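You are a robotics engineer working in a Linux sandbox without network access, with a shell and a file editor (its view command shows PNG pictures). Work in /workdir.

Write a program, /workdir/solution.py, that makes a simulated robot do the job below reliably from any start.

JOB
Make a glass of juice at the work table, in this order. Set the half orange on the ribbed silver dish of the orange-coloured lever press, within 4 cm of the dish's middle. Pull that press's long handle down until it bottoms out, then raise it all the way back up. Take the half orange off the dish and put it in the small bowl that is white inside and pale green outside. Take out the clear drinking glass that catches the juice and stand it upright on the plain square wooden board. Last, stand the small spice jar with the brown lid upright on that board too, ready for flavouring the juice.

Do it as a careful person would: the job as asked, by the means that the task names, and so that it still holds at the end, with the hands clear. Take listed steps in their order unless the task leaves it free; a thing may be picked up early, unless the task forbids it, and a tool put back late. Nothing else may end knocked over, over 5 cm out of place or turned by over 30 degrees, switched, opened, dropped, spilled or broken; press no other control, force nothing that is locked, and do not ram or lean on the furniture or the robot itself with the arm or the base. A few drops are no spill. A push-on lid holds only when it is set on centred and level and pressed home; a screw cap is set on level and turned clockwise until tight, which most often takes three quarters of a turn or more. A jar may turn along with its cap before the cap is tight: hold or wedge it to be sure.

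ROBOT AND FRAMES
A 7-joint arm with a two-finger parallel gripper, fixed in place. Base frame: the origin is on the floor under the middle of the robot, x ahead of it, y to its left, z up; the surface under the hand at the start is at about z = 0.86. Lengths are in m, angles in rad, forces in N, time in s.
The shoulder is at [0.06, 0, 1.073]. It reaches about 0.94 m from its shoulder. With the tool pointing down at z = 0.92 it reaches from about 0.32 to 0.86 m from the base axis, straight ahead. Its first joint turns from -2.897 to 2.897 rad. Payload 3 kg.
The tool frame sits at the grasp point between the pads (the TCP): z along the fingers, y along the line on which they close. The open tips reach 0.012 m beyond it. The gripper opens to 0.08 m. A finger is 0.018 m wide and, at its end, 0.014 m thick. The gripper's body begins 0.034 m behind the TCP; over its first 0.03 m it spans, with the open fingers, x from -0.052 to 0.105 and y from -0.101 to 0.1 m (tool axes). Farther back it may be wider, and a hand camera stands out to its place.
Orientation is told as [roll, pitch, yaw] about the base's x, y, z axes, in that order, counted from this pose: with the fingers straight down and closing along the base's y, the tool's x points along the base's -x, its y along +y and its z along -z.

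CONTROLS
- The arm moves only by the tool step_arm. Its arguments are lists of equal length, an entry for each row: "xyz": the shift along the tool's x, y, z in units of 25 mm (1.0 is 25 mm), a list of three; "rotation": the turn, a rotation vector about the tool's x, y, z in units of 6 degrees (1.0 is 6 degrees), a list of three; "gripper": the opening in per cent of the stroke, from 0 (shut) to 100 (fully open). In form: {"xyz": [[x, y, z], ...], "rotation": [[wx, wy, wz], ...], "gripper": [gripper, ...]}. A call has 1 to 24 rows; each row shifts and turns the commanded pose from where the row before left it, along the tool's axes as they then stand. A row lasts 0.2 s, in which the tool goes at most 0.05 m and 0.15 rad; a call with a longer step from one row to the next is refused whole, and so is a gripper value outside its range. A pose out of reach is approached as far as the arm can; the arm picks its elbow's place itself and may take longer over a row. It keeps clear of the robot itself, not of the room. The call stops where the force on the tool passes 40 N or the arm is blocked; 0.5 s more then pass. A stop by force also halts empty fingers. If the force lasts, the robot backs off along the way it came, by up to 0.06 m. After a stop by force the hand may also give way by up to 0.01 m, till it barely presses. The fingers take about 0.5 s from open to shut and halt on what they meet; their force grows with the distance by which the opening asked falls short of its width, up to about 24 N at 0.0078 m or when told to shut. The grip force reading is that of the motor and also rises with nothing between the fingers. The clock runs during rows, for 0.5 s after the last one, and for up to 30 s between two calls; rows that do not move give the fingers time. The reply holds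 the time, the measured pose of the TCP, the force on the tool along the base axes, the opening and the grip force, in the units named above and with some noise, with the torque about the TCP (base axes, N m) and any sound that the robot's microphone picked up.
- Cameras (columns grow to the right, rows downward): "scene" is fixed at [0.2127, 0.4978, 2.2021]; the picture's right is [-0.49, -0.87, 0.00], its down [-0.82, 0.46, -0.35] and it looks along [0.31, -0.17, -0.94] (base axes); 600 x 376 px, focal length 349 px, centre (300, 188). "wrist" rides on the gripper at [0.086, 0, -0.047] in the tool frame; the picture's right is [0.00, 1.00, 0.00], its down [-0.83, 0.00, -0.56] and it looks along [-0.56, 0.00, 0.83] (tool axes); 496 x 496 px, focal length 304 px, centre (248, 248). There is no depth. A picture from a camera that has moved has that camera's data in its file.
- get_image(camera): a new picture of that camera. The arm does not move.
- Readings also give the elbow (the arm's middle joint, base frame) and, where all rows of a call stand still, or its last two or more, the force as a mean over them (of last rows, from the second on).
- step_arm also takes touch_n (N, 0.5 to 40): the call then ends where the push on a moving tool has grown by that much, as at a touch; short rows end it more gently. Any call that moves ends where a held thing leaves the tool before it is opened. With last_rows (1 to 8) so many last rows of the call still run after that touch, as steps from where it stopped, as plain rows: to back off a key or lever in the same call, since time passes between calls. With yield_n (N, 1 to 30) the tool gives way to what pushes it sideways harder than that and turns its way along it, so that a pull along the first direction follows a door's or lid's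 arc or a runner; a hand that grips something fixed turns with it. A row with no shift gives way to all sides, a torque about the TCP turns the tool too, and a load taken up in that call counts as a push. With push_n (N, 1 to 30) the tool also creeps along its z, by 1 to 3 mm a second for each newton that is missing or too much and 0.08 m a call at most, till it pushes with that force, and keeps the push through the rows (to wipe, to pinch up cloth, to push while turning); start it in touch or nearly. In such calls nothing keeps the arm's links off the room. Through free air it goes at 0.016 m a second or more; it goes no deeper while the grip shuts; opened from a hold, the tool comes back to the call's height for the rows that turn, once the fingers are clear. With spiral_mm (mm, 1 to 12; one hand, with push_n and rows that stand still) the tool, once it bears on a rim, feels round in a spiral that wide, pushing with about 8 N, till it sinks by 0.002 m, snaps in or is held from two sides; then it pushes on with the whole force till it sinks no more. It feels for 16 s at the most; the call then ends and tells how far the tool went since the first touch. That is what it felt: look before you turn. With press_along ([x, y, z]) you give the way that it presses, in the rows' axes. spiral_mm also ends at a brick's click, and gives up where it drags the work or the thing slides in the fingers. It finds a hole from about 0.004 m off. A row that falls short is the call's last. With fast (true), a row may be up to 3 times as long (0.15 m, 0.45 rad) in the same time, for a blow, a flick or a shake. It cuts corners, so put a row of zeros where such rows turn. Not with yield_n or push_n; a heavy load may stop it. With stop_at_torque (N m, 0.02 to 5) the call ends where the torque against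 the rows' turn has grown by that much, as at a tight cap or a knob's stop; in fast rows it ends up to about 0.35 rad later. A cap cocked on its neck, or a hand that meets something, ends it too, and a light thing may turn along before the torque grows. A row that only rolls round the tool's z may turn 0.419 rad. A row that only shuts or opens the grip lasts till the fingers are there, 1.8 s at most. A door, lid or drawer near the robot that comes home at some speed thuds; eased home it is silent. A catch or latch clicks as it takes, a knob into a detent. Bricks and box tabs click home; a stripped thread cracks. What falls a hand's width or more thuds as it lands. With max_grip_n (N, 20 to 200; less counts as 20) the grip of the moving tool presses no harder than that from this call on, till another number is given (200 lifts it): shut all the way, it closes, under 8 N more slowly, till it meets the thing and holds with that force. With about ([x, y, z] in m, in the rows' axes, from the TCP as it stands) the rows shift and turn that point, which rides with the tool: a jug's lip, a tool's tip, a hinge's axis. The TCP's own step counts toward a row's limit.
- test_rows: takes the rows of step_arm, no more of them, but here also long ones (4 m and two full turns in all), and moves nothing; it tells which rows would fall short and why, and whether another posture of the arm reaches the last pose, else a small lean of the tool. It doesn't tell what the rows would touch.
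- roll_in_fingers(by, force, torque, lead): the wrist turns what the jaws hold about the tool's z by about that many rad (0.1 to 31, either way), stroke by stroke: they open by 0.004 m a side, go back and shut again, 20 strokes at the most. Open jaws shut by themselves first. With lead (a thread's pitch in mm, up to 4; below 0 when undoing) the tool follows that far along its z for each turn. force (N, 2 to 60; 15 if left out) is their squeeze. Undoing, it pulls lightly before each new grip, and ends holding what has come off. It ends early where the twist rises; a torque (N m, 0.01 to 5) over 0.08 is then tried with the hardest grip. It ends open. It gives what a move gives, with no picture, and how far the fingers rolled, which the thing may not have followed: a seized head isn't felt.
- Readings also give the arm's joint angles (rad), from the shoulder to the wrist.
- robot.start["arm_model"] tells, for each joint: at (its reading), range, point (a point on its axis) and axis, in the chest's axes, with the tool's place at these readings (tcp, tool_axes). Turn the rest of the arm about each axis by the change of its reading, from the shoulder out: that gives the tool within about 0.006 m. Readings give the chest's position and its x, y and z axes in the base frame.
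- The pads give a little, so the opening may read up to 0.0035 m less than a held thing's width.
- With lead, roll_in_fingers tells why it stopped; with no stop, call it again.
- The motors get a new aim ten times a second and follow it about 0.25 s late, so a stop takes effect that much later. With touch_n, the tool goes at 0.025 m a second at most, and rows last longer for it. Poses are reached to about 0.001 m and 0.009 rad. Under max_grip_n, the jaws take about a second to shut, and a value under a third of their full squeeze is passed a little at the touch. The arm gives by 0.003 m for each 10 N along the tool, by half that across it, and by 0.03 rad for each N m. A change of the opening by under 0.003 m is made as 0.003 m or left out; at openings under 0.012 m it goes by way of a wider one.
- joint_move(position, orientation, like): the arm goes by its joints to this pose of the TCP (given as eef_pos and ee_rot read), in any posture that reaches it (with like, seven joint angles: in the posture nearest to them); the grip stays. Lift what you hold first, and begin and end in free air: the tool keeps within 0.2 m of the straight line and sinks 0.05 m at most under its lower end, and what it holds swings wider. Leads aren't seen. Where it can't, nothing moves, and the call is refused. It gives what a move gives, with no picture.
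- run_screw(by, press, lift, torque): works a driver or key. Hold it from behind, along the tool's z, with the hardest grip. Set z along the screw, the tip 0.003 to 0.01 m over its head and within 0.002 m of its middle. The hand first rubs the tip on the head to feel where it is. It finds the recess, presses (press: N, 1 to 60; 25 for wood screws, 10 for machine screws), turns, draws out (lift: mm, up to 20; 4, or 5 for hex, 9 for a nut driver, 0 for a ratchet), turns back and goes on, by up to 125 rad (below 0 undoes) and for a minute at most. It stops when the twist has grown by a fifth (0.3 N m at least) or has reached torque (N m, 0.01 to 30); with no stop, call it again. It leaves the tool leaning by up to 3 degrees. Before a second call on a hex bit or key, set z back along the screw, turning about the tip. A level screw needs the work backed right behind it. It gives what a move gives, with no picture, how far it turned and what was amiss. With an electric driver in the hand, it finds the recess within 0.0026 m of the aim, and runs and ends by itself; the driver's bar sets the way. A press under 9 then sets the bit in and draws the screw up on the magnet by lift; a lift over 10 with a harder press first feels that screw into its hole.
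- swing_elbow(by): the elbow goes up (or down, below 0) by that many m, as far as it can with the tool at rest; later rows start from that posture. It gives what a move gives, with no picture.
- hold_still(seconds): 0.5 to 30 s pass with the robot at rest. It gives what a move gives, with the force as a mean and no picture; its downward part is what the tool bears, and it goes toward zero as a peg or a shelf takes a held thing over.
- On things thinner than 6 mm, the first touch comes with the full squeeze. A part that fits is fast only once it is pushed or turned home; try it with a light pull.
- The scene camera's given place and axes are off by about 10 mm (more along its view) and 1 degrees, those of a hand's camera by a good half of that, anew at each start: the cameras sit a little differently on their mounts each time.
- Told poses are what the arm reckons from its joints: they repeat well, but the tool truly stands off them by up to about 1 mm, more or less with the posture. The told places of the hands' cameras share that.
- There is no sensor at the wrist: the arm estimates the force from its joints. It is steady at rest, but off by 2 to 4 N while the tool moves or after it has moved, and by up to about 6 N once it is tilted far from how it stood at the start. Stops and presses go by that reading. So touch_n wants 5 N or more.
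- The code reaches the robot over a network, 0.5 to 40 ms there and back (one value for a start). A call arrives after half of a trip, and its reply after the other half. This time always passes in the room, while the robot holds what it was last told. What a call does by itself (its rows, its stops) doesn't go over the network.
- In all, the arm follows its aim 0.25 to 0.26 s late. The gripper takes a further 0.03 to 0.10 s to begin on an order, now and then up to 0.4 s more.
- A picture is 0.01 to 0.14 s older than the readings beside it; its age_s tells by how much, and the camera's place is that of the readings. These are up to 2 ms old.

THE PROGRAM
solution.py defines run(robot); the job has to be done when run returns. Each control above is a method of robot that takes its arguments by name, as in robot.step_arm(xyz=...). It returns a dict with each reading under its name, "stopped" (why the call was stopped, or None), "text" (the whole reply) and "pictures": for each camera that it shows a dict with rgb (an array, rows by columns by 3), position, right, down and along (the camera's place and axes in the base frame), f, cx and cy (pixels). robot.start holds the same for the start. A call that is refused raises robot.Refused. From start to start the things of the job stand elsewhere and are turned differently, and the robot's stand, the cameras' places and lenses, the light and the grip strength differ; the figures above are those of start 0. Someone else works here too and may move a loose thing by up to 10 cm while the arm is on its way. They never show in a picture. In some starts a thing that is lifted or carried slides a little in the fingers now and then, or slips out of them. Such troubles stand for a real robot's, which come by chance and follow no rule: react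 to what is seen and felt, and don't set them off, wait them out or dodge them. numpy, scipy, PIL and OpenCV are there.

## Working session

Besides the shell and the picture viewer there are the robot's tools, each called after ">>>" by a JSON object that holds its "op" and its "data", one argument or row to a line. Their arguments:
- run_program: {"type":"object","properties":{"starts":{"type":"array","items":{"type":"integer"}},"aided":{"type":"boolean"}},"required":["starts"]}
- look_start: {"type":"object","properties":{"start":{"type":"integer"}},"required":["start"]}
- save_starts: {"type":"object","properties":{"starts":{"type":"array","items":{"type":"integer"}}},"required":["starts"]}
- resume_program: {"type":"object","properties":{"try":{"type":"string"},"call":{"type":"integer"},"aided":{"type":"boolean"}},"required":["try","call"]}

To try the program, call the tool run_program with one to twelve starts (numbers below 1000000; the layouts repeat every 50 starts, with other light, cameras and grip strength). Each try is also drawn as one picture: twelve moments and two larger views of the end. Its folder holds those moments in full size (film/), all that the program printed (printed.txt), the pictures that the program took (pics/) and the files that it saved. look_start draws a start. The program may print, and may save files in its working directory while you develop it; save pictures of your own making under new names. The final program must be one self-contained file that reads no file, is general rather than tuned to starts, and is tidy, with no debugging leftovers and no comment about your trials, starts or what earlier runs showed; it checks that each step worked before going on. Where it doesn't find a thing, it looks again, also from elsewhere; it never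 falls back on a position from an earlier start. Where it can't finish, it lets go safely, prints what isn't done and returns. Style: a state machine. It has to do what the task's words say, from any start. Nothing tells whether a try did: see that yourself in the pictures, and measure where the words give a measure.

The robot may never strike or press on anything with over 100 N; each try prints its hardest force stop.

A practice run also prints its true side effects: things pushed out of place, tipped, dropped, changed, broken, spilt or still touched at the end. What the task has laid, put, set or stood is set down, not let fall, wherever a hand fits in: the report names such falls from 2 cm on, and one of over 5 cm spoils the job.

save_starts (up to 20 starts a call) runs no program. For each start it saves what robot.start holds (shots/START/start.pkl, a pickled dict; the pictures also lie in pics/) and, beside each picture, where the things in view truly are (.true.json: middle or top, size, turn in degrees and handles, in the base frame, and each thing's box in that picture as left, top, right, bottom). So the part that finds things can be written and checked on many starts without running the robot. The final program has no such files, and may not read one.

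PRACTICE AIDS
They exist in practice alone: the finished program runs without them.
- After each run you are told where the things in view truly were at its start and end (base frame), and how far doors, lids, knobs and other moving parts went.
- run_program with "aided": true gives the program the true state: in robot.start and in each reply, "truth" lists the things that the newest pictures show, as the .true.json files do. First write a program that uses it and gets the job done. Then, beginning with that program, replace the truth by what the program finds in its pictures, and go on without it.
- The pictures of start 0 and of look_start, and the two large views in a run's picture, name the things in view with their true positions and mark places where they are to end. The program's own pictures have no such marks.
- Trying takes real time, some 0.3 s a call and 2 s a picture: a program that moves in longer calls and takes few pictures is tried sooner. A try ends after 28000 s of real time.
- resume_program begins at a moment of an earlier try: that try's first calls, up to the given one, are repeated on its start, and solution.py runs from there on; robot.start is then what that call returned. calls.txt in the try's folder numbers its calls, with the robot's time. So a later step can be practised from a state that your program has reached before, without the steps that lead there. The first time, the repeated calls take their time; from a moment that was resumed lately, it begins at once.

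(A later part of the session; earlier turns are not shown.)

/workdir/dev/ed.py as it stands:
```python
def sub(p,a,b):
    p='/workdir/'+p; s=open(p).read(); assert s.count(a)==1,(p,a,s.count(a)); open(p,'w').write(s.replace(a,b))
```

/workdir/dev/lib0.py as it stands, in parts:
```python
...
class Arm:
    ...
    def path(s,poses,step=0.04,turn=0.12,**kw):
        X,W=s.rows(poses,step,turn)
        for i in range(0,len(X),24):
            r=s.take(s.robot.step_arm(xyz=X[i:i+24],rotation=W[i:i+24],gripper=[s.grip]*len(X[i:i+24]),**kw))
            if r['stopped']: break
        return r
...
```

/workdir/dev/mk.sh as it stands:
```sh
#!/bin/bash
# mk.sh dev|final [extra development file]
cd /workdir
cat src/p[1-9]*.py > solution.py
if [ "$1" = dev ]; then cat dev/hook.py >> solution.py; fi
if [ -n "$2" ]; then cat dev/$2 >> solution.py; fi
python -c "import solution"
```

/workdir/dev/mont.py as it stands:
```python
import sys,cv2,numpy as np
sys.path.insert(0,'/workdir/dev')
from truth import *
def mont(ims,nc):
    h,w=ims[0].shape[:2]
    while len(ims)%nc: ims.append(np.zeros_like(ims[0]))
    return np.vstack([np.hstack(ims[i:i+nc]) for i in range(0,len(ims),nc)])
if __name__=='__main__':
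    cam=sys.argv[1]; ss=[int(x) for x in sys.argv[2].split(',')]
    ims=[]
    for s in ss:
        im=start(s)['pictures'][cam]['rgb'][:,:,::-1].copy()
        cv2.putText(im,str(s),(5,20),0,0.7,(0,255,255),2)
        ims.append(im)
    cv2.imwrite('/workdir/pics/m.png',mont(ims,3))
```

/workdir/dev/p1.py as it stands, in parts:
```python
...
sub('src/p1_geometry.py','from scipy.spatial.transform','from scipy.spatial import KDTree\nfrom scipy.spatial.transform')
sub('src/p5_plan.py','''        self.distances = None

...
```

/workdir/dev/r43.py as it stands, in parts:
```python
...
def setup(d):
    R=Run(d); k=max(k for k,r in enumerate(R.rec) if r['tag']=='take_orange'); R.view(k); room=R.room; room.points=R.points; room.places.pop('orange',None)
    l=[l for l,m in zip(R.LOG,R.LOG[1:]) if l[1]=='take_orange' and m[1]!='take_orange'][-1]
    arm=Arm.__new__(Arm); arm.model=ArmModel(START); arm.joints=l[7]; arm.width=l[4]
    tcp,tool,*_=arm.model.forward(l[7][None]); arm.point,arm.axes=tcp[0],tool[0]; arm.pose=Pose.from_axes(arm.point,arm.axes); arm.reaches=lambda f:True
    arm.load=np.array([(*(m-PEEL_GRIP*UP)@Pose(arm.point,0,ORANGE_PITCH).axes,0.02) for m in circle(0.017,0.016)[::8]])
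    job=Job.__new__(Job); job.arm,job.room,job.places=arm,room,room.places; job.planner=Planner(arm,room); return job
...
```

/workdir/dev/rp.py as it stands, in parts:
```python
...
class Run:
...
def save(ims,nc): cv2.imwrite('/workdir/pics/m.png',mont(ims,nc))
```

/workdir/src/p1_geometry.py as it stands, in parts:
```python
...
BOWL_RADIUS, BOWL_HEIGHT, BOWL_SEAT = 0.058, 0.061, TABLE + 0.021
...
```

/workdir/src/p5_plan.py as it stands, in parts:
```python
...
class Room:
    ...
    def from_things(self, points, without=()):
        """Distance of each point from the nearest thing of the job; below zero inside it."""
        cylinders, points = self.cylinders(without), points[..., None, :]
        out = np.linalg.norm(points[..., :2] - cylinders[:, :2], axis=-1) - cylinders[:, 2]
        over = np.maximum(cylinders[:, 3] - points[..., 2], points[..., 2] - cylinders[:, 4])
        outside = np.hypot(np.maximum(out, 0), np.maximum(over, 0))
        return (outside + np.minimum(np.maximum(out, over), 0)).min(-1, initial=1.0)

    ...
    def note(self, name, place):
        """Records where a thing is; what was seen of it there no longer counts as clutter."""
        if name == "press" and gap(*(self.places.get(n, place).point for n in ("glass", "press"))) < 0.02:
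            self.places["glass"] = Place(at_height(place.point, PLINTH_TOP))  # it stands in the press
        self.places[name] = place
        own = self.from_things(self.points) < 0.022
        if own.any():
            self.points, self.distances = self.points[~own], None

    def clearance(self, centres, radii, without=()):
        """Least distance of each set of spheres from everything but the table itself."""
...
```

View /workdir/pics/m.png

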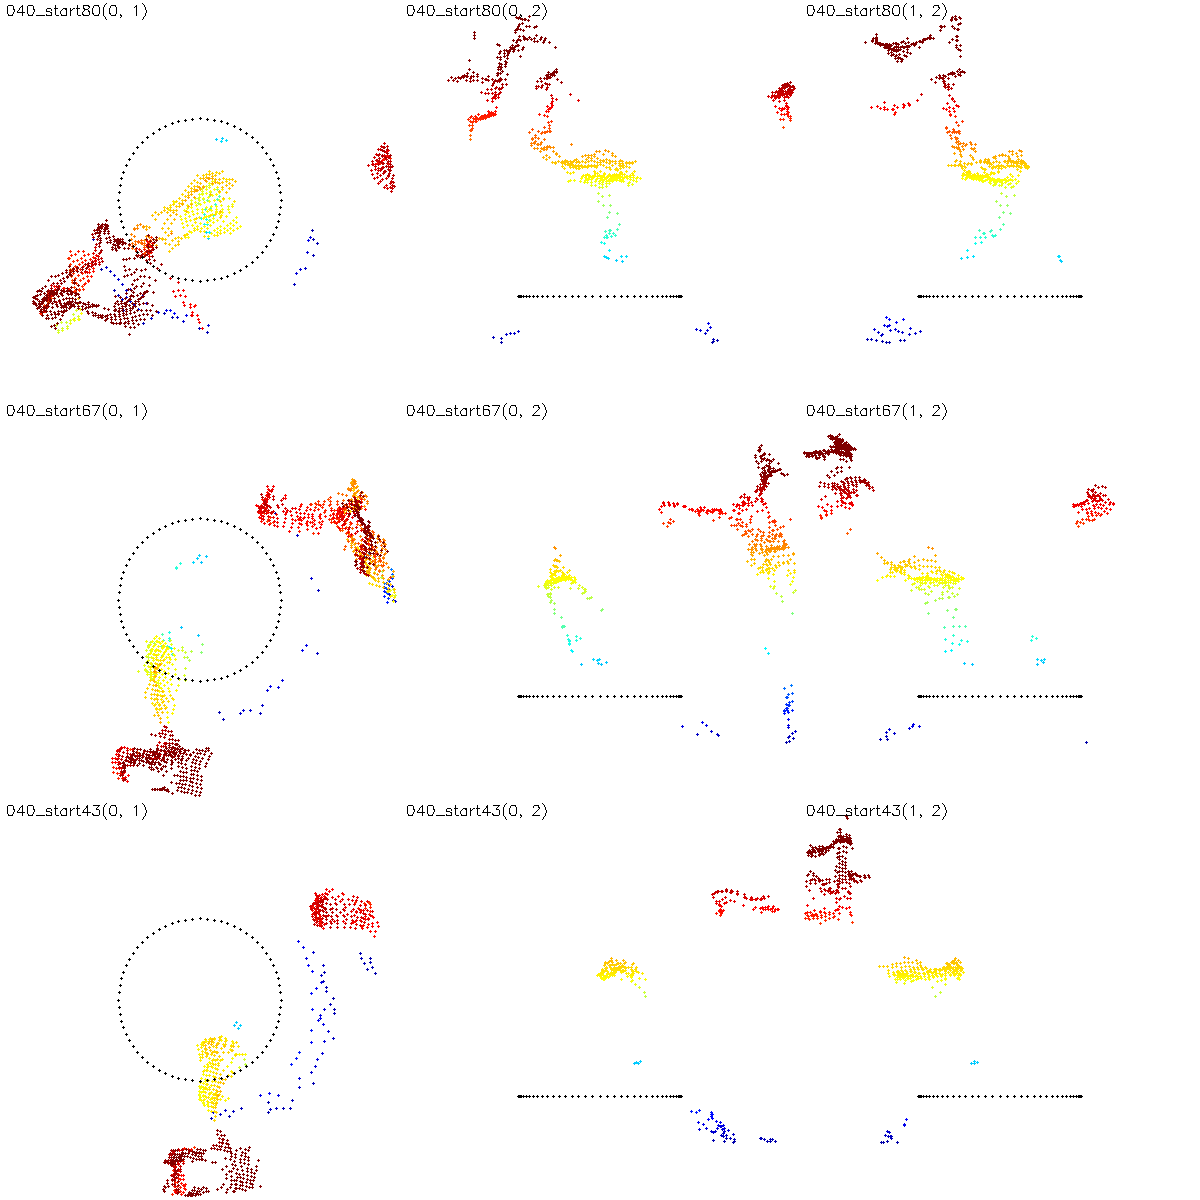

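```bash
cd /workdir && python - <<'EOF'
import sys; sys.path.insert(0,'dev')
from ed import sub
sub('src/p5_plan.py','''        own = self.from_things(self.points) < 0.022
''','''        own = self.from_things(self.points) < 0.022
        if name == "bowl":  # over its plain inside, depths are smeared down from what overhangs it
            offsets = self.points - place.point
            own |= (np.hypot(*offsets.T[:2]) < BOWL_RADIUS) & (offsets[:, 2] < BOWL_HEIGHT + 0.065)
''')
EOF
cd dev && sed -i "s/room.places.pop('orange',None)$/room.places.pop('orange',None); room.note('bowl',room.places['bowl'])/" r43.py && python r43.py 040_start80 039_start80 040_start67 039_start67 040_start43 035_start17
```

```text
040_start80
  turn 20 pitch 45 off 18 pen 2.2 cost 4.8 way 3.0 strain 0.0 clear [36  5  2  2  2] [ 0.    -0.072 -0.08   0.03 ]
  turn 10 pitch 45 off 18 pen 2.2 cost 4.9 way 3.1 strain 0.0 clear [36  4  2  1  1] [-0.036  0.    -0.06   0.021]
  turn 20 pitch 35 off 21 pen 2.4 cost 5.3 way 3.3 strain 0.0 clear [34 14  0 11 15] [-0.016  0.     0.007  0.02 ]
039_start80
  turn 0 pitch 45 off 18 pen 2.2 cost 4.7 way 2.9 strain 0.0 clear [42  6  2  4  4] [-0.016  0.     0.007  0.02 ]
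  turn -10 pitch 45 off 18 pen 2.2 cost 4.7 way 2.9 strain 0.0 clear [40  4  2  3  2] [-0.016  0.     0.007  0.02 ]
  turn 10 pitch 45 off 18 pen 2.2 cost 4.7 way 2.9 strain 0.0 clear [43  6  2  5  4] [-0.016  0.     0.007  0.02 ]
040_start67
  turn -40 pitch 45 off 0 pen 0.2 cost 2.0 way 2.3 strain 0.1 clear [36 19  8 17 20] [ 0.    -0.046 -0.022  0.013]
  turn -40 pitch 55 off 0 pen 0.1 cost 2.1 way 2.4 strain 0.0 clear [36 15  6 10 12] [ 0.    -0.046 -0.022  0.013]
  turn -30 pitch 45 off 0 pen 0.2 cost 2.4 way 2.6 strain 0.0 clear [38 13  5  9 13] [ 0.    -0.046 -0.022  0.013]
039_start67
  turn -40 pitch 45 off 0 pen 0.2 cost 1.7 way 1.9 strain 0.1 clear [35 12 11 13 18] [ 0.    -0.036 -0.054  0.021]
  turn -40 pitch 55 off 0 pen 0.1 cost 2.5 way 2.9 strain 0.0 clear [31  8  3  5  9] [ 0.    -0.036 -0.054  0.021]
  turn -30 pitch 45 off 0 pen 0.2 cost 2.6 way 2.8 strain 0.0 clear [33  7  4  7 13] [ 0.    -0.036 -0.054  0.021]
040_start43
  turn -40 pitch 45 off 0 pen 0.2 cost 1.0 way 1.8 strain 0.3 clear [21 23 21 21 21] [-0.036  0.    -0.06   0.021]
  turn -30 pitch 45 off 0 pen 0.2 cost 1.0 way 1.2 strain 0.2 clear [51 22 19 19 19] [-0.036  0.    -0.06   0.021]
  turn -20 pitch 45 off 0 pen 0.2 cost 1.1 way 1.3 strain 0.2 clear [48 20 17 17 18] [-0.036  0.    -0.06   0.021]
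035_start17
  turn -40 pitch 45 off 0 pen 0.2 cost 1.5 way 1.7 strain 0.1 clear [36 13 13 15 18] [ 0.    -0.036 -0.054  0.021]
  turn -50 pitch 55 off 0 pen 0.1 cost 1.8 way 2.5 strain 0.0 clear [23 11  8 14 15] [ 0.     0.072 -0.08   0.03 ]
  turn -40 pitch 55 off 0 pen 0.1 cost 2.2 way 2.5 strain 0.0 clear [33  8  5  7 11] [ 0.    -0.036 -0.054  0.021]
```

```bash
cd /workdir && bash dev/mk.sh dev
```

```text
(no output)
```

>>> {"op": "run_program", "data": {
  "starts": [80,67,43,30,17,93],
  "aided": true
}}

```text
start 80: the program ran to its end; ended at 448 s after 373 calls; force stops 0; side effects: orange half on the floor; picture: runs/041_start80/film.png
truly, at the start (base frame, m): orange half middle [0.353, -0.289, 0.878], turned 141.0 degrees; citrus press dish top [0.626, -0.301, 1.029], turned -135.0 degrees; citrus press lever middle [0.712, -0.386, 1.212], turned to -0.0 degrees (shut 0.0, open 106.0); muesli bowl middle [0.515, -0.645, 0.89], turned 150.0 degrees; juice glass middle [0.626, -0.301, 0.924], turned 45.0 degrees; fruit board top [0.676, 0.074, 0.871], turned -10.0 degrees; spice jar middle [0.297, -0.482, 0.903], turned -101.0 degrees
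truly, at the end (base frame, m): citrus press dish top [0.626, -0.3, 1.029], turned -135.0 degrees; citrus press lever middle [0.712, -0.387, 1.212], turned to -0.0 degrees (shut 0.0, open 106.0); muesli bowl middle [0.515, -0.645, 0.89], turned 150.0 degrees; juice glass middle [0.626, -0.3, 0.924], turned 45.0 degrees; fruit board top [0.676, 0.074, 0.871], turned -10.0 degrees; spice jar middle [0.297, -0.482, 0.903], turned -101.0 degrees
truly, parts that move: citrus press lever turns from 0 (shut) to 106 (open) degrees: -0 at the start, -0 to 97 on the way, -0 at the end; oat flaker crank turns from 0 (shut) to 360 (open) degrees: 0 at the start, 0 to 0 on the way, 0 at the end; churn crank turns from 0 (shut) to 360 (open) degrees: -0 at the start, -0 to -0 on the way, -0 at the end; nutcracker lever turns from 0 (shut) to 106 (open) degrees: -0 at the start, -0 to -0 on the way, -0 at the end; churn paddle turns from 0 (shut) to 360 (open) degrees: -0 at the start, -0 to -0 on the way, -0 at the end
   15 take_orange see orange 0.0 32
take_orange: the orange is not where it was
   18 search find orange 1.55 4 
   27 fill_bowl watch bowl 0.68 16
fill_bowl: the bowl is not where it was
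  stop search 187.9 [ 0.436 -0.535  1.168] [-1.3 -2.2 -2.2] 0.0411 stopped in row 9: the held thing left the tool; th
search: the orange has left the fingers
   30 search find bowl 1.68 1 
   33 search find orange 0.0 -1 
   36 search find orange 0.0 -1 
   39 search find orange 0.0 -1 
  stop search 263.7 [0.422 0.132 1.346] [-0.7  0.6 -0.3] 0.0801 a pose is out of reach
search: a pose is out of reach
   52 search find orange 0.0 -1 
   55 search find orange 0.0 -1 
   58 search find orange 0.0 -1 
  stop search 311.0 [0.421 0.136 1.346] [-0.6  0.1 -1.2] 0.0801 a pose is out of reach
search: a pose is out of reach
   71 search find orange 0.0 -1 
   74 search find orange 0.0 -1 
   77 search find orange 0.0 -1 
  stop search 355.4 [0.421 0.135 1.346] [-1.1 -0.7 -1.3] 0.0801 a pose is out of reach
search: a pose is out of reach
   90 search find orange 0.0 -1 
   93 search find orange 0.0 -1 
   96 search find orange 0.0 -1 
  stop search 400.0 [0.422 0.133 1.346] [-2.1  0.6 -2.2] 0.0801 a pose is out of reach
search: a pose is out of reach
   109 search find orange 0.0 -1 
   112 search find orange 0.0 -1 
   115 search find orange 0.0 -1 
  stop search 446.5 [0.421 0.134 1.346] [ 0.2  0.1 -1.6] 0.0801 a pose is out of reach
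search: a pose is out of reach
Not done: putting it in the bowl, standing the glass on the board, standing the jar on the board, the final check

start 67: the program ran to its end; ended at 361 s after 216 calls; force stops 0; side effects: none; picture: runs/041_start67/film.png
truly, at the start (base frame, m): orange half middle [0.462, 0.048, 0.878], turned 169.0 degrees; citrus press dish top [0.605, 0.23, 1.029], turned -90.0 degrees; citrus press lever middle [0.726, 0.23, 1.212], turned to -0.0 degrees (shut 0.0, open 106.0); muesli bowl middle [0.793, -0.043, 0.89], turned -19.0 degrees; juice glass middle [0.605, 0.23, 0.924], turned 90.0 degrees; fruit board top [0.362, 0.564, 0.871], turned 170.0 degrees; spice jar middle [0.486, -0.097, 0.903], turned 87.0 degrees
truly, at the end (base frame, m): orange half middle [0.807, -0.049, 0.886], turned -175.0 degrees; citrus press dish top [0.606, 0.231, 1.029], turned -91.0 degrees; citrus press lever middle [0.727, 0.23, 1.212], turned to -0.0 degrees (shut 0.0, open 106.0); muesli bowl middle [0.797, -0.047, 0.89], turned -17.0 degrees; juice glass middle [0.427, 0.582, 0.92], turned 175.0 degrees; fruit board top [0.362, 0.564, 0.871], turned 170.0 degrees; spice jar middle [0.327, 0.537, 0.915], turned 163.0 degrees; lid middle [0.327, 0.537, 0.954], turned 163.0 degrees; fruit board middle [0.362, 0.564, 0.866], turned 170.0 degrees; walnut middle [0.584, 0.494, 0.88], turned 91.0 degrees; walnut middle [0.578, 0.446, 0.881], turned 90.0 degrees; walnut middle [0.578, 0.534, 0.88], turned 90.0 degrees; nut tray middle [0.6, 0.49, 0.87], turned 90.0 degrees; walnut middle [0.623, 0.49, 0.881], turned 90.0 degrees; walnut middle [0.614, 0.444, 0.877], turned 98.0 degrees; walnut middle [0.631, 0.528,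 0.878], turned 80.0 degrees
truly, parts that move: citrus press lever turns from 0 (shut) to 106 (open) degrees: -0 at the start, -0 to 96.4 on the way, -0 at the end; oat flaker crank turns from 0 (shut) to 360 (open) degrees: 0 at the start, 0 to 0 on the way, 0 at the end; churn crank turns from 0 (shut) to 360 (open) degrees: -0 at the start, -0 to -0 on the way, -0 at the end; nutcracker lever turns from 0 (shut) to 106 (open) degrees: -0 at the start, -0 to -0 on the way, -0 at the end; churn paddle turns from 0 (shut) to 360 (open) degrees: -0 at the start, -0 to -0 on the way, -0 at the end
   16 take_orange watch orange 0.0 27
take_orange: the orange is not where it was
   19 search find orange 1.64 1 
  stop take_orange 80.2 [0.495 0.003 0.93 ] [ 1.5  0.4 -0.9] 0.0466 stopped in row 5: the held thing left the tool; th
take_orange: the orange has left the fingers
   24 search find orange 1.61 2 
  stop take_orange 196.1 [0.511 0.232 1.092] [ 0.2  0.3 -1. ] 0.0445 stopped in row 9: the held thing left the tool; th
take_orange: the orange has left the fingers
   34 search find orange 1.27 1 fallen
   38 fill_bowl watch bowl 0.84 1

start 43: the program ran to its end; ended at 291 s after 172 calls; force stops 0; side effects: orange half was let fall 2 cm into its place; picture: runs/041_start43/film.png
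truly, at the start (base frame, m): orange half middle [0.49, 0.13, 0.878], turned -10.0 degrees; citrus press dish top [0.605, 0.28, 1.029], turned -90.0 degrees; citrus press lever middle [0.726, 0.28, 1.212], turned to -0.0 degrees (shut 0.0, open 106.0); muesli bowl middle [0.757, 0.007, 0.89], turned -113.0 degrees; juice glass middle [0.605, 0.28, 0.924], turned 90.0 degrees; fruit board top [0.356, 0.586, 0.871], turned -164.0 degrees; spice jar middle [0.457, -0.002, 0.903], turned -83.0 degrees
truly, at the end (base frame, m): orange half middle [0.76, 0.008, 0.9], turned -132.0 degrees; citrus press dish top [0.606, 0.281, 1.029], turned -92.0 degrees; citrus press lever middle [0.728, 0.277, 1.212], turned to -0.0 degrees (shut 0.0, open 106.0); muesli bowl middle [0.757, 0.009, 0.89], turned -113.0 degrees; juice glass middle [0.373, 0.629, 0.92], turned 164.0 degrees; fruit board top [0.356, 0.586, 0.871], turned -165.0 degrees; spice jar middle [0.327, 0.544, 0.915], turned 11.0 degrees; lid middle [0.327, 0.544, 0.954], turned 11.0 degrees; fruit board middle [0.356, 0.586, 0.866], turned -165.0 degrees; walnut middle [0.584, 0.544, 0.88], turned 91.0 degrees; walnut middle [0.578, 0.584, 0.88], turned 90.0 degrees; walnut middle [0.578, 0.496, 0.881], turned 90.0 degrees; walnut middle [0.623, 0.54, 0.881], turned 90.0 degrees; nut tray middle [0.6, 0.54, 0.87], turned 90.0 degrees; walnut middle [0.614, 0.494, 0.877], turned 98.0 degrees; walnut middle [0.631, 0.578, 0.878], turned 80.0 degrees
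truly, parts that move: citrus press lever turns from 0 (shut) to 106 (open) degrees: -0 at the start, -0 to 96.4 on the way, -0 at the end; oat flaker crank turns from 0 (shut) to 360 (open) degrees: 0 at the start, 0 to 0 on the way, 0 at the end; churn crank turns from 0 (shut) to 360 (open) degrees: -0 at the start, -0 to -0 on the way, -0 at the end; nutcracker lever turns from 0 (shut) to 106 (open) degrees: -0 at the start, -0 to -0 on the way, -0 at the end; churn paddle turns from 0 (shut) to 360 (open) degrees: -0 at the start, -0 to -0 on the way, -0 at the end
   19 squeeze lever  2 0
   23 fill_bowl watch bowl 0.07 23
fill_bowl: the bowl is not where it was
   26 search find bowl 1.93 2 
   28 fill_bowl watch bowl 0.56 18

start 30: the program ran to its end; ended at 250 s after 163 calls; force stops 0; side effects: none; picture: runs/041_start30/film.png
truly, at the start (base frame, m): orange half middle [0.353, -0.289, 0.878], turned 141.0 degrees; citrus press dish top [0.626, -0.301, 1.029], turned -135.0 degrees; citrus press lever middle [0.712, -0.386, 1.212], turned to -0.0 degrees (shut 0.0, open 106.0); muesli bowl middle [0.515, -0.645, 0.89], turned 150.0 degrees; juice glass middle [0.626, -0.301, 0.924], turned 45.0 degrees; fruit board top [0.676, 0.074, 0.871], turned -10.0 degrees; spice jar middle [0.297, -0.482, 0.903], turned -101.0 degrees
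truly, at the end (base frame, m): orange half middle [0.629, -0.305, 1.047], turned 69.0 degrees; citrus press dish top [0.626, -0.3, 1.029], turned -136.0 degrees; citrus press lever middle [0.711, -0.387, 1.212], turned to -0.0 degrees (shut 0.0, open 106.0); muesli bowl middle [0.515, -0.645, 0.89], turned 150.0 degrees; juice glass middle [0.626, -0.3, 0.924], turned 44.0 degrees; fruit board top [0.676, 0.074, 0.871], turned -10.0 degrees; spice jar middle [0.297, -0.482, 0.903], turned -101.0 degrees; citrus press middle [0.587, -0.261, 0.976], turned -136.0 degrees; walnut middle [0.759, -0.129, 0.881], turned 45.0 degrees; walnut middle [0.783, -0.156, 0.877], turned 53.0 degrees; walnut middle [0.798, -0.098, 0.88], turned 46.0 degrees; walnut middle [0.822, -0.129, 0.881], turned 45.0 degrees; nut tray middle [0.806, -0.113, 0.87], turned 45.0 degrees; walnut middle [0.822, -0.066, 0.88], turned 45.0 degrees; walnut middle [0.855, -0.108, 0.878], turned 35.0 degrees; lid middle [0.297, -0.482, 0.942], turned -101.0 degrees
truly, parts that move: citrus press lever turns from 0 (shut) to 106 (open) degrees: -0 at the start, -0 to 97 on the way, -0 at the end; oat flaker crank turns from 0 (shut) to 360 (open) degrees: 0 at the start, 0 to 0.3 on the way, 0.3 at the end; churn crank turns from 0 (shut) to 360 (open) degrees: -0 at the start, -0 to -0 on the way, -0 at the end; nutcracker lever turns from 0 (shut) to 106 (open) degrees: -0 at the start, -0 to -0 on the way, -0 at the end; churn paddle turns from 0 (shut) to 360 (open) degrees: -0 at the start, -0 to -0 on the way, -0 at the end
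fill_bowl: the bowl is not where it was
   26 search find bowl 1.88 3 
   28 fill_bowl watch bowl 0.75 19
fill_bowl: the hand is held up over the bowl
   30 fill_bowl watch bowl 0.8 11
fill_bowl: the hand is held up over the bowl
   32 fill_bowl watch bowl 0.7 15
fill_bowl: the hand is held up over the bowl
   34 fill_bowl watch bowl 0.74 15
fill_bowl: the hand is held up over the bowl
   36 fill_bowl watch bowl 0.77 11
fill_bowl: the hand is held up over the bowl
   38 fill_bowl watch bowl 0.77 17
fill_bowl: the hand is held up over the bowl
   40 fill_bowl watch bowl 0.65 19
fill_bowl: the hand is held up over the bowl
Not done: putting it in the bowl, standing the glass on the board, standing the jar on the board, the final check

start 17: the program ran to its end; ended at 290 s after 171 calls; force stops 0; side effects: none; picture: runs/041_start17/film.png
truly, at the start (base frame, m): orange half middle [0.462, 0.048, 0.878], turned 169.0 degrees; citrus press dish top [0.605, 0.23, 1.029], turned -90.0 degrees; citrus press lever middle [0.726, 0.23, 1.212], turned to -0.0 degrees (shut 0.0, open 106.0); muesli bowl middle [0.793, -0.043, 0.89], turned -19.0 degrees; juice glass middle [0.605, 0.23, 0.924], turned 90.0 degrees; fruit board top [0.362, 0.564, 0.871], turned 170.0 degrees; spice jar middle [0.486, -0.097, 0.903], turned 87.0 degrees
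truly, at the end (base frame, m): orange half middle [0.795, -0.045, 0.9], turned 59.0 degrees; citrus press dish top [0.606, 0.231, 1.029], turned -91.0 degrees; citrus press lever middle [0.727, 0.23, 1.212], turned to -0.0 degrees (shut 0.0, open 106.0); muesli bowl middle [0.792, -0.043, 0.89], turned -19.0 degrees; juice glass middle [0.391, 0.604, 0.92], turned 176.0 degrees; fruit board top [0.362, 0.564, 0.871], turned 170.0 degrees; spice jar middle [0.368, 0.513, 0.915], turned 144.0 degrees; lid middle [0.368, 0.513, 0.954], turned 144.0 degrees; fruit board middle [0.362, 0.564, 0.866], turned 170.0 degrees; walnut middle [0.578, 0.534, 0.88], turned 90.0 degrees; walnut middle [0.583, 0.495, 0.88], turned 91.0 degrees; walnut middle [0.578, 0.446, 0.881], turned 90.0 degrees; walnut middle [0.623, 0.49, 0.881], turned 90.0 degrees; nut tray middle [0.6, 0.49, 0.87], turned 90.0 degrees; walnut middle [0.631, 0.528, 0.878], turned 80.0 degrees; walnut middle [0.614, 0.444, 0.877], turned 98.0 degrees
truly, parts that move: citrus press lever turns from 0 (shut) to 106 (open) degrees: -0 at the start, -0 to 96.4 on the way, -0 at the end; oat flaker crank turns from 0 (shut) to 360 (open) degrees: 0 at the start, 0 to 0 on the way, 0 at the end; churn crank turns from 0 (shut) to 360 (open) degrees: -0 at the start, -0 to -0 on the way, -0 at the end; nutcracker lever turns from 0 (shut) to 106 (open) degrees: -0 at the start, -0 to -0 on the way, -0 at the end; churn paddle turns from 0 (shut) to 360 (open) degrees: -0 at the start, -0 to -0 on the way, -0 at the end
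   23 fill_bowl watch bowl 0.62 4
fill_bowl: the bowl is not where it was
   26 search find bowl 1.88 2 
   28 fill_bowl watch bowl 0.67 1

start 93: the program ran to its end; ended at 287 s after 175 calls; force stops 0; side effects: orange half was let fall 2 cm into its place; picture: runs/041_start93/film.png
truly, at the start (base frame, m): orange half middle [0.49, 0.13, 0.878], turned -10.0 degrees; citrus press dish top [0.605, 0.28, 1.029], turned -90.0 degrees; citrus press lever middle [0.726, 0.28, 1.212], turned to -0.0 degrees (shut 0.0, open 106.0); muesli bowl middle [0.757, 0.007, 0.89], turned -113.0 degrees; juice glass middle [0.605, 0.28, 0.924], turned 90.0 degrees; fruit board top [0.356, 0.586, 0.871], turned -164.0 degrees; spice jar middle [0.457, -0.002, 0.903], turned -83.0 degrees
truly, at the end (base frame, m): orange half middle [0.761, 0.005, 0.9], turned -157.0 degrees; citrus press dish top [0.605, 0.28, 1.029], turned -90.0 degrees; citrus press lever middle [0.726, 0.28, 1.212], turned to -0.0 degrees (shut 0.0, open 106.0); muesli bowl middle [0.757, 0.007, 0.89], turned -113.0 degrees; juice glass middle [0.372, 0.629, 0.92], turned 164.0 degrees; fruit board top [0.356, 0.586, 0.871], turned -164.0 degrees; spice jar middle [0.353, 0.538, 0.915], turned -32.0 degrees; lid middle [0.353, 0.538, 0.954], turned -32.0 degrees; fruit board middle [0.356, 0.586, 0.866], turned -164.0 degrees; walnut middle [0.584, 0.544, 0.88], turned 91.0 degrees; walnut middle [0.578, 0.496, 0.881], turned 90.0 degrees; walnut middle [0.578, 0.584, 0.88], turned 90.0 degrees; walnut middle [0.623, 0.54, 0.881], turned 90.0 degrees; walnut middle [0.614, 0.494, 0.877], turned 98.0 degrees; nut tray middle [0.6, 0.54, 0.87], turned 90.0 degrees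; walnut middle [0.631, 0.578, 0.878], turned 80.0 degrees
truly, parts that move: citrus press lever turns from 0 (shut) to 106 (open) degrees: -0 at the start, -0 to 96.4 on the way, -0 at the end; oat flaker crank turns from 0 (shut) to 360 (open) degrees: 0 at the start, 0 to 0 on the way, 0 at the end; churn crank turns from 0 (shut) to 360 (open) degrees: -0 at the start, -0 to -0 on the way, -0 at the end; nutcracker lever turns from 0 (shut) to 106 (open) degrees: -0 at the start, -0 to -0 on the way, -0 at the end; churn paddle turns from 0 (shut) to 360 (open) degrees: -0 at the start, -0 to -0 on the way, -0 at the end
  stop take_orange 149.6 [0.517 0.281 1.09 ] [ 0.8  0.7 -0.2] 0.0496 stopped in row 8: the held thing left the tool; th
take_orange: the orange has left the fingers
   24 search find orange 1.53 2
```

```bash
cd /workdir/dev && cat l5.py && python - <<'EOF'
from rp import *
R=Run('041_start30')
ls=[l for l in R.LOG if l[1] in('fill_bowl','search','recover')]
for l in ls[:42]:
    print(l[0],l[1],l[2].round(3),l[3],l[4],(l[6] or '')[:60],l[8].get('orange half',(0,))[0],l[8].get('muesli bowl',(0,))[0])
print([n for n in R.NOTES if n[1]=='fill_bowl'][:10])
ims=[R.rec[k]['pic']['rgb'][...,::-1].copy() for k in (22,23,27,28)]
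R=Run('041_start80'); ims+=[R.rec[k]['pic']['rgb'][...,::-1].copy() for k in (26,27)]
save(ims,3)
EOF
```

```text
import sys,pickle,numpy as np
np.set_printoptions(precision=3,suppress=True,linewidth=200)
d,t0,t1=sys.argv[1],float(sys.argv[2]),float(sys.argv[3]); keys=sys.argv[4:]
L=pickle.load(open(f'/workdir/runs/{d}/log.pkl','rb'))[0]
for t,st,p,f,w,g,stop,q,tr in L:
    if t0<=t<=t1: print(round(t,1),st,p,f,w,g,(stop or '')[:30],[(np.array(tr[k][0]),tr[k][1]) for k in keys if k in tr and tr[k][0]])
163.1 fill_bowl [ 0.48  -0.569  1.022] [ 4.  -2.   0.5] 0.067  [0.479, -0.569, 1.021] [0.515, -0.645, 0.89]
165.9 fill_bowl [ 0.505 -0.626  0.954] [ 2.7 -1.7 -1. ] 0.067  [0.505, -0.626, 0.954] [0.515, -0.645, 0.89]
167.8 recover [ 0.48  -0.569  1.023] [ 2.6 -1.5  0.4] 0.0655  [0.481, -0.571, 1.019] [0.515, -0.645, 0.89]
172.2 search [ 0.448 -0.474  1.167] [ 2.2 -1.7  0.1] 0.0655  [0.448, -0.475, 1.162] [0.515, -0.645, 0.89]
172.9 search [ 0.448 -0.475  1.167] [ 2.1 -2.   0. ] 0.0655  [0.448, -0.475, 1.162] [0.515, -0.645, 0.89]
174.1 search [ 0.497 -0.47   1.167] [ 2.8 -0.4  0.2] 0.0655  [0.497, -0.471, 1.162] [0.515, -0.645, 0.89]
175.2 search [ 0.502 -0.521  1.166] [ 1.5 -1.5  0.4] 0.0655  [0.502, -0.522, 1.162] [0.515, -0.645, 0.89]
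180.2 fill_bowl [ 0.491 -0.56   1.022] [ 1.4 -1.5 -0.5] 0.0655  [0.491, -0.562, 1.018] [0.515, -0.645, 0.89]
183.0 fill_bowl [ 0.509 -0.625  0.954] [ 3.8 -1.6  0.9] 0.0655  [0.509, -0.628, 0.95] [0.515, -0.645, 0.89]
184.6 fill_bowl [ 0.51  -0.625  0.952] [2.7 0.5 0.2] 0.0655 stopped in row 5: the force on the tool changed by as much a [0.51, -0.627, 0.948] [0.515, -0.645, 0.89]
186.7 recover [ 0.492 -0.561  1.023] [ 2.8 -0.5  0. ] 0.0655  [0.492, -0.564, 1.018] [0.515, -0.645, 0.89]
188.3 fill_bowl [ 0.492 -0.56   1.021] [ 2.8 -2.  -0.6] 0.0655  [0.492, -0.563, 1.017] [0.515, -0.645, 0.89]
191.1 fill_bowl [ 0.509 -0.626  0.956] [ 3.3 -0.8 -0.7] 0.0655  [0.51, -0.628, 0.951] [0.515, -0.645, 0.89]
192.4 fill_bowl [ 0.509 -0.626  0.953] [3.7 0.5 0.7] 0.0655 stopped in row 4: the force on the tool changed by as much a [0.51, -0.628, 0.949] [0.515, -0.645, 0.89]
194.5 recover [ 0.492 -0.561  1.023] [ 3.6 -1.5 -0.8] 0.0655  [0.492, -0.563, 1.018] [0.515, -0.645, 0.89]
196.1 fill_bowl [ 0.492 -0.561  1.022] [ 4.1 -1.7 -1.6] 0.0655  [0.492, -0.563, 1.018] [0.515, -0.645, 0.89]
198.9 fill_bowl [ 0.507 -0.625  0.955] [ 3.9 -0.5  1.2] 0.0655  [0.508, -0.628, 0.951] [0.515, -0.645, 0.89]
200.4 fill_bowl [ 0.509 -0.625  0.952] [2.1 0.3 1.1] 0.0655 stopped in row 5: the force on the tool changed by as much a [0.509, -0.628, 0.948] [0.515, -0.645, 0.89]
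202.5 recover [ 0.491 -0.561  1.022] [ 1.  -3.4 -0.3] 0.0655  [0.491, -0.564, 1.017] [0.515, -0.645, 0.89]
204.4 fill_bowl [ 0.492 -0.561  1.022] [ 0.7 -2.1 -1.5] 0.0655  [0.492, -0.563, 1.018] [0.515, -0.645, 0.89]
207.2 fill_bowl [ 0.508 -0.626  0.955] [ 4.  -2.  -0.1] 0.0655  [0.509, -0.628, 0.951] [0.515, -0.645, 0.89]
208.4 fill_bowl [ 0.508 -0.625  0.953] [2.7 0.9 3.3] 0.0655 stopped in row 3: the force on the tool changed by as much a [0.509, -0.628, 0.949] [0.515, -0.645, 0.89]
210.6 recover [ 0.491 -0.561  1.023] [ 3.3 -1.   0.7] 0.0655  [0.492, -0.564, 1.019] [0.515, -0.645, 0.89]
212.2 fill_bowl [ 0.491 -0.562  1.022] [ 4.2 -1.2  0.2] 0.0655  [0.492, -0.564, 1.018] [0.515, -0.645, 0.89]
214.9 fill_bowl [ 0.508 -0.625  0.954] [3.  0.5 1.8] 0.0655  [0.509, -0.628, 0.95] [0.515, -0.645, 0.89]
216.5 fill_bowl [ 0.508 -0.625  0.952] [2.2 0.7 1. ] 0.0655 stopped in row 5: the force on the tool changed by as much a [0.509, -0.627, 0.947] [0.515, -0.645, 0.89]
218.6 recover [ 0.492 -0.563  1.022] [ 2.5 -1.2 -0.3] 0.0655  [0.492, -0.565, 1.018] [0.515, -0.645, 0.89]
220.3 fill_bowl [ 0.492 -0.56   1.022] [ 3.9 -1.5  0.1] 0.0655  [0.493, -0.563, 1.018] [0.515, -0.645, 0.89]
223.1 fill_bowl [ 0.508 -0.626  0.954] [2.6 0.7 1.9] 0.0655  [0.509, -0.628, 0.95] [0.515, -0.645, 0.89]
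224.4 fill_bowl [ 0.508 -0.626  0.953] [1.3 2.7 2.4] 0.0655 stopped in row 4: the force on the tool changed by as much a [0.509, -0.628, 0.948] [0.515, -0.645, 0.89]
226.6 recover [ 0.492 -0.561  1.022] [ 2.4 -2.8  0.9] 0.0655  [0.492, -0.564, 1.018] [0.515, -0.645, 0.89]
228.0 fill_bowl [ 0.492 -0.562  1.022] [ 2.6 -2.7  1.2] 0.0655  [0.492, -0.564, 1.018] [0.515, -0.645, 0.89]
230.8 fill_bowl [ 0.509 -0.625  0.954] [ 3.4 -1.   1.1] 0.0655  [0.509, -0.628, 0.95] [0.515, -0.645, 0.89]
232.1 fill_bowl [ 0.51  -0.624  0.953] [3.  0.  1.8] 0.0655 stopped in row 4: the force on the tool changed by as much a [0.51, -0.627, 0.948] [0.515, -0.645, 0.89]
234.2 recover [ 0.491 -0.562  1.022] [4.2 0.5 0.6] 0.0655  [0.492, -0.564, 1.018] [0.515, -0.645, 0.89]
239.2 recover [ 0.55  -0.224  1.094] [ 2.  -1.9  0.2] 0.0637  [0.551, -0.225, 1.083] [0.515, -0.645, 0.89]
241.9 recover [ 0.628 -0.304  1.08 ] [ 1.1 -0.7 -0.3] 0.0637  [0.629, -0.305, 1.069] [0.515, -0.645, 0.89]
244.5 recover [ 0.627 -0.304  1.058] [ 0.9 -1.3  2.2] 0.0637 stopped in row 10: the force on the tool changed by as much  [0.629, -0.305, 1.047] [0.515, -0.645, 0.89]
246.1 recover [ 0.627 -0.304  1.058] [ 1.1 -0.9  1.9] 0.0637 stopped in row 5: the force on the tool changed by as much a [0.629, -0.305, 1.047] [0.515, -0.645, 0.89]
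247.0 recover [ 0.627 -0.304  1.058] [ 1.4 -1.3  1.6] 0.0796  [0.629, -0.305, 1.047] [0.515, -0.645, 0.89]
249.7 recover [ 0.55  -0.224  1.094] [ 0.9 -2.   0.8] 0.0796  [0.629, -0.305, 1.047] [0.515, -0.645, 0.89]
[(21, 'fill_bowl', 'plan', (-11, 45), 0.9, np.float64(2.9)), (22, 'fill_bowl', 'see', 'bowl', 1.6, 3), (23, 'fill_bowl', 'watch', 'bowl', 1.24, 13), (26, 'fill_bowl', 'plan', (-22, 45), 0.7, np.float64(2.6)), (27, 'fill_bowl', 'see', 'bowl', 1.62, 2), (28, 'fill_bowl', 'watch', 'bowl', 0.75, 19), (28, 'fill_bowl', 'plan', (-22, 45), 0.6, np.float64(2.4)), (29, 'fill_bowl', 'see', 'bowl', 1.61, 3), (30, 'fill_bowl', 'watch', 'bowl', 0.8, 11), (30, 'fill_bowl', 'plan', (-22, 45), 0.6, np.float64(2.4))]
```

View /workdir/pics/m.png

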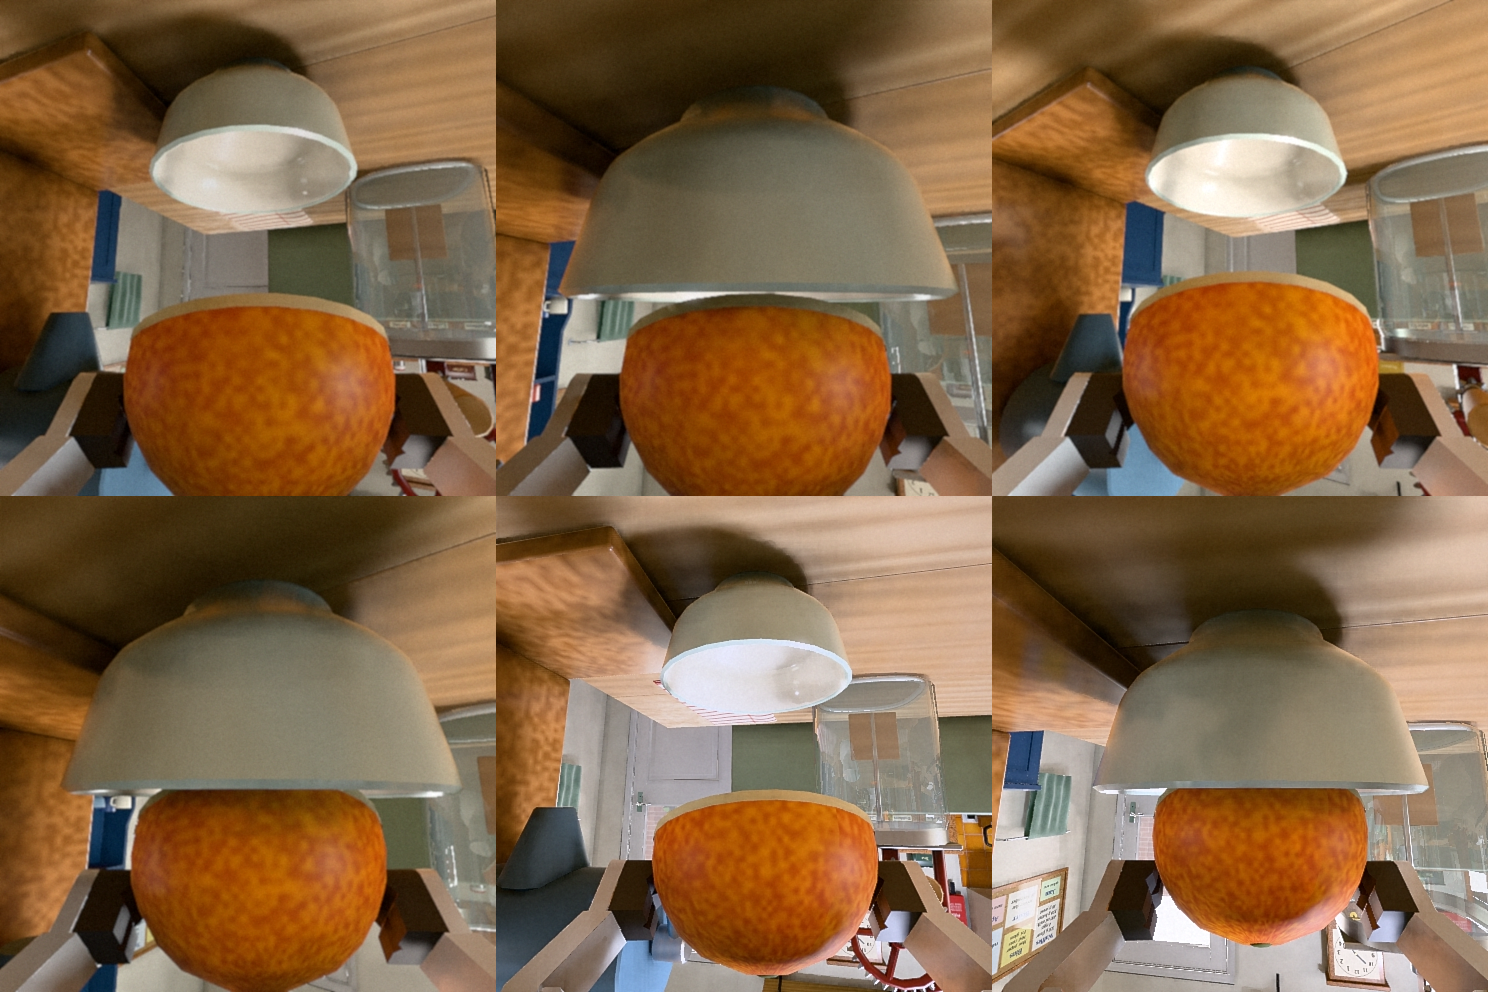

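```bash
cd /workdir && ls runs/041_start30/film; cat runs/041_start30/calls.txt | sed -n '100,125p' | cut -c1-150; python -c "
from PIL import Image; import glob
print(Image.open(sorted(glob.glob('runs/041_start30/film/*'))[0]).size)"
```

```text
00_0s.png
01_16s.png
02_43s.png
03_63s.png
04_83s.png
05_99s.png
06_116s.png
07_132s.png
08_158s.png
09_191s.png
10_215s.png
11_250s.png
100 168.5 s test_rows
101 172.2 s step_arm
102 172.9 s step_arm
103 172.9 s get_image
104 174.1 s step_arm
105 174.1 s get_image
106 175.2 s step_arm
107 175.2 s get_image
108 176.7 s test_rows
109 180.2 s step_arm
110 180.2 s get_image
111 183.0 s step_arm
112 183.0 s get_image
113 184.6 s step_arm
114 186.7 s step_arm
115 187.3 s test_rows
116 188.3 s step_arm
117 188.3 s get_image
118 191.1 s step_arm
119 191.1 s get_image
120 192.4 s step_arm
121 194.5 s step_arm
122 195.2 s test_rows
123 196.1 s step_arm
124 196.1 s get_image
125 198.9 s step_arm
(640, 400)
```

```bash
cd /workdir && python -c "
from PIL import Image
a=Image.open('runs/041_start30/film/09_191s.png'); b=Image.open('runs/041_start30/film/10_215s.png')
im=Image.new('RGB',(1280,400)); im.paste(a,(0,0)); im.paste(b,(640,0)); im.save('pics/m.png')"
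```

```text
(no output)
```

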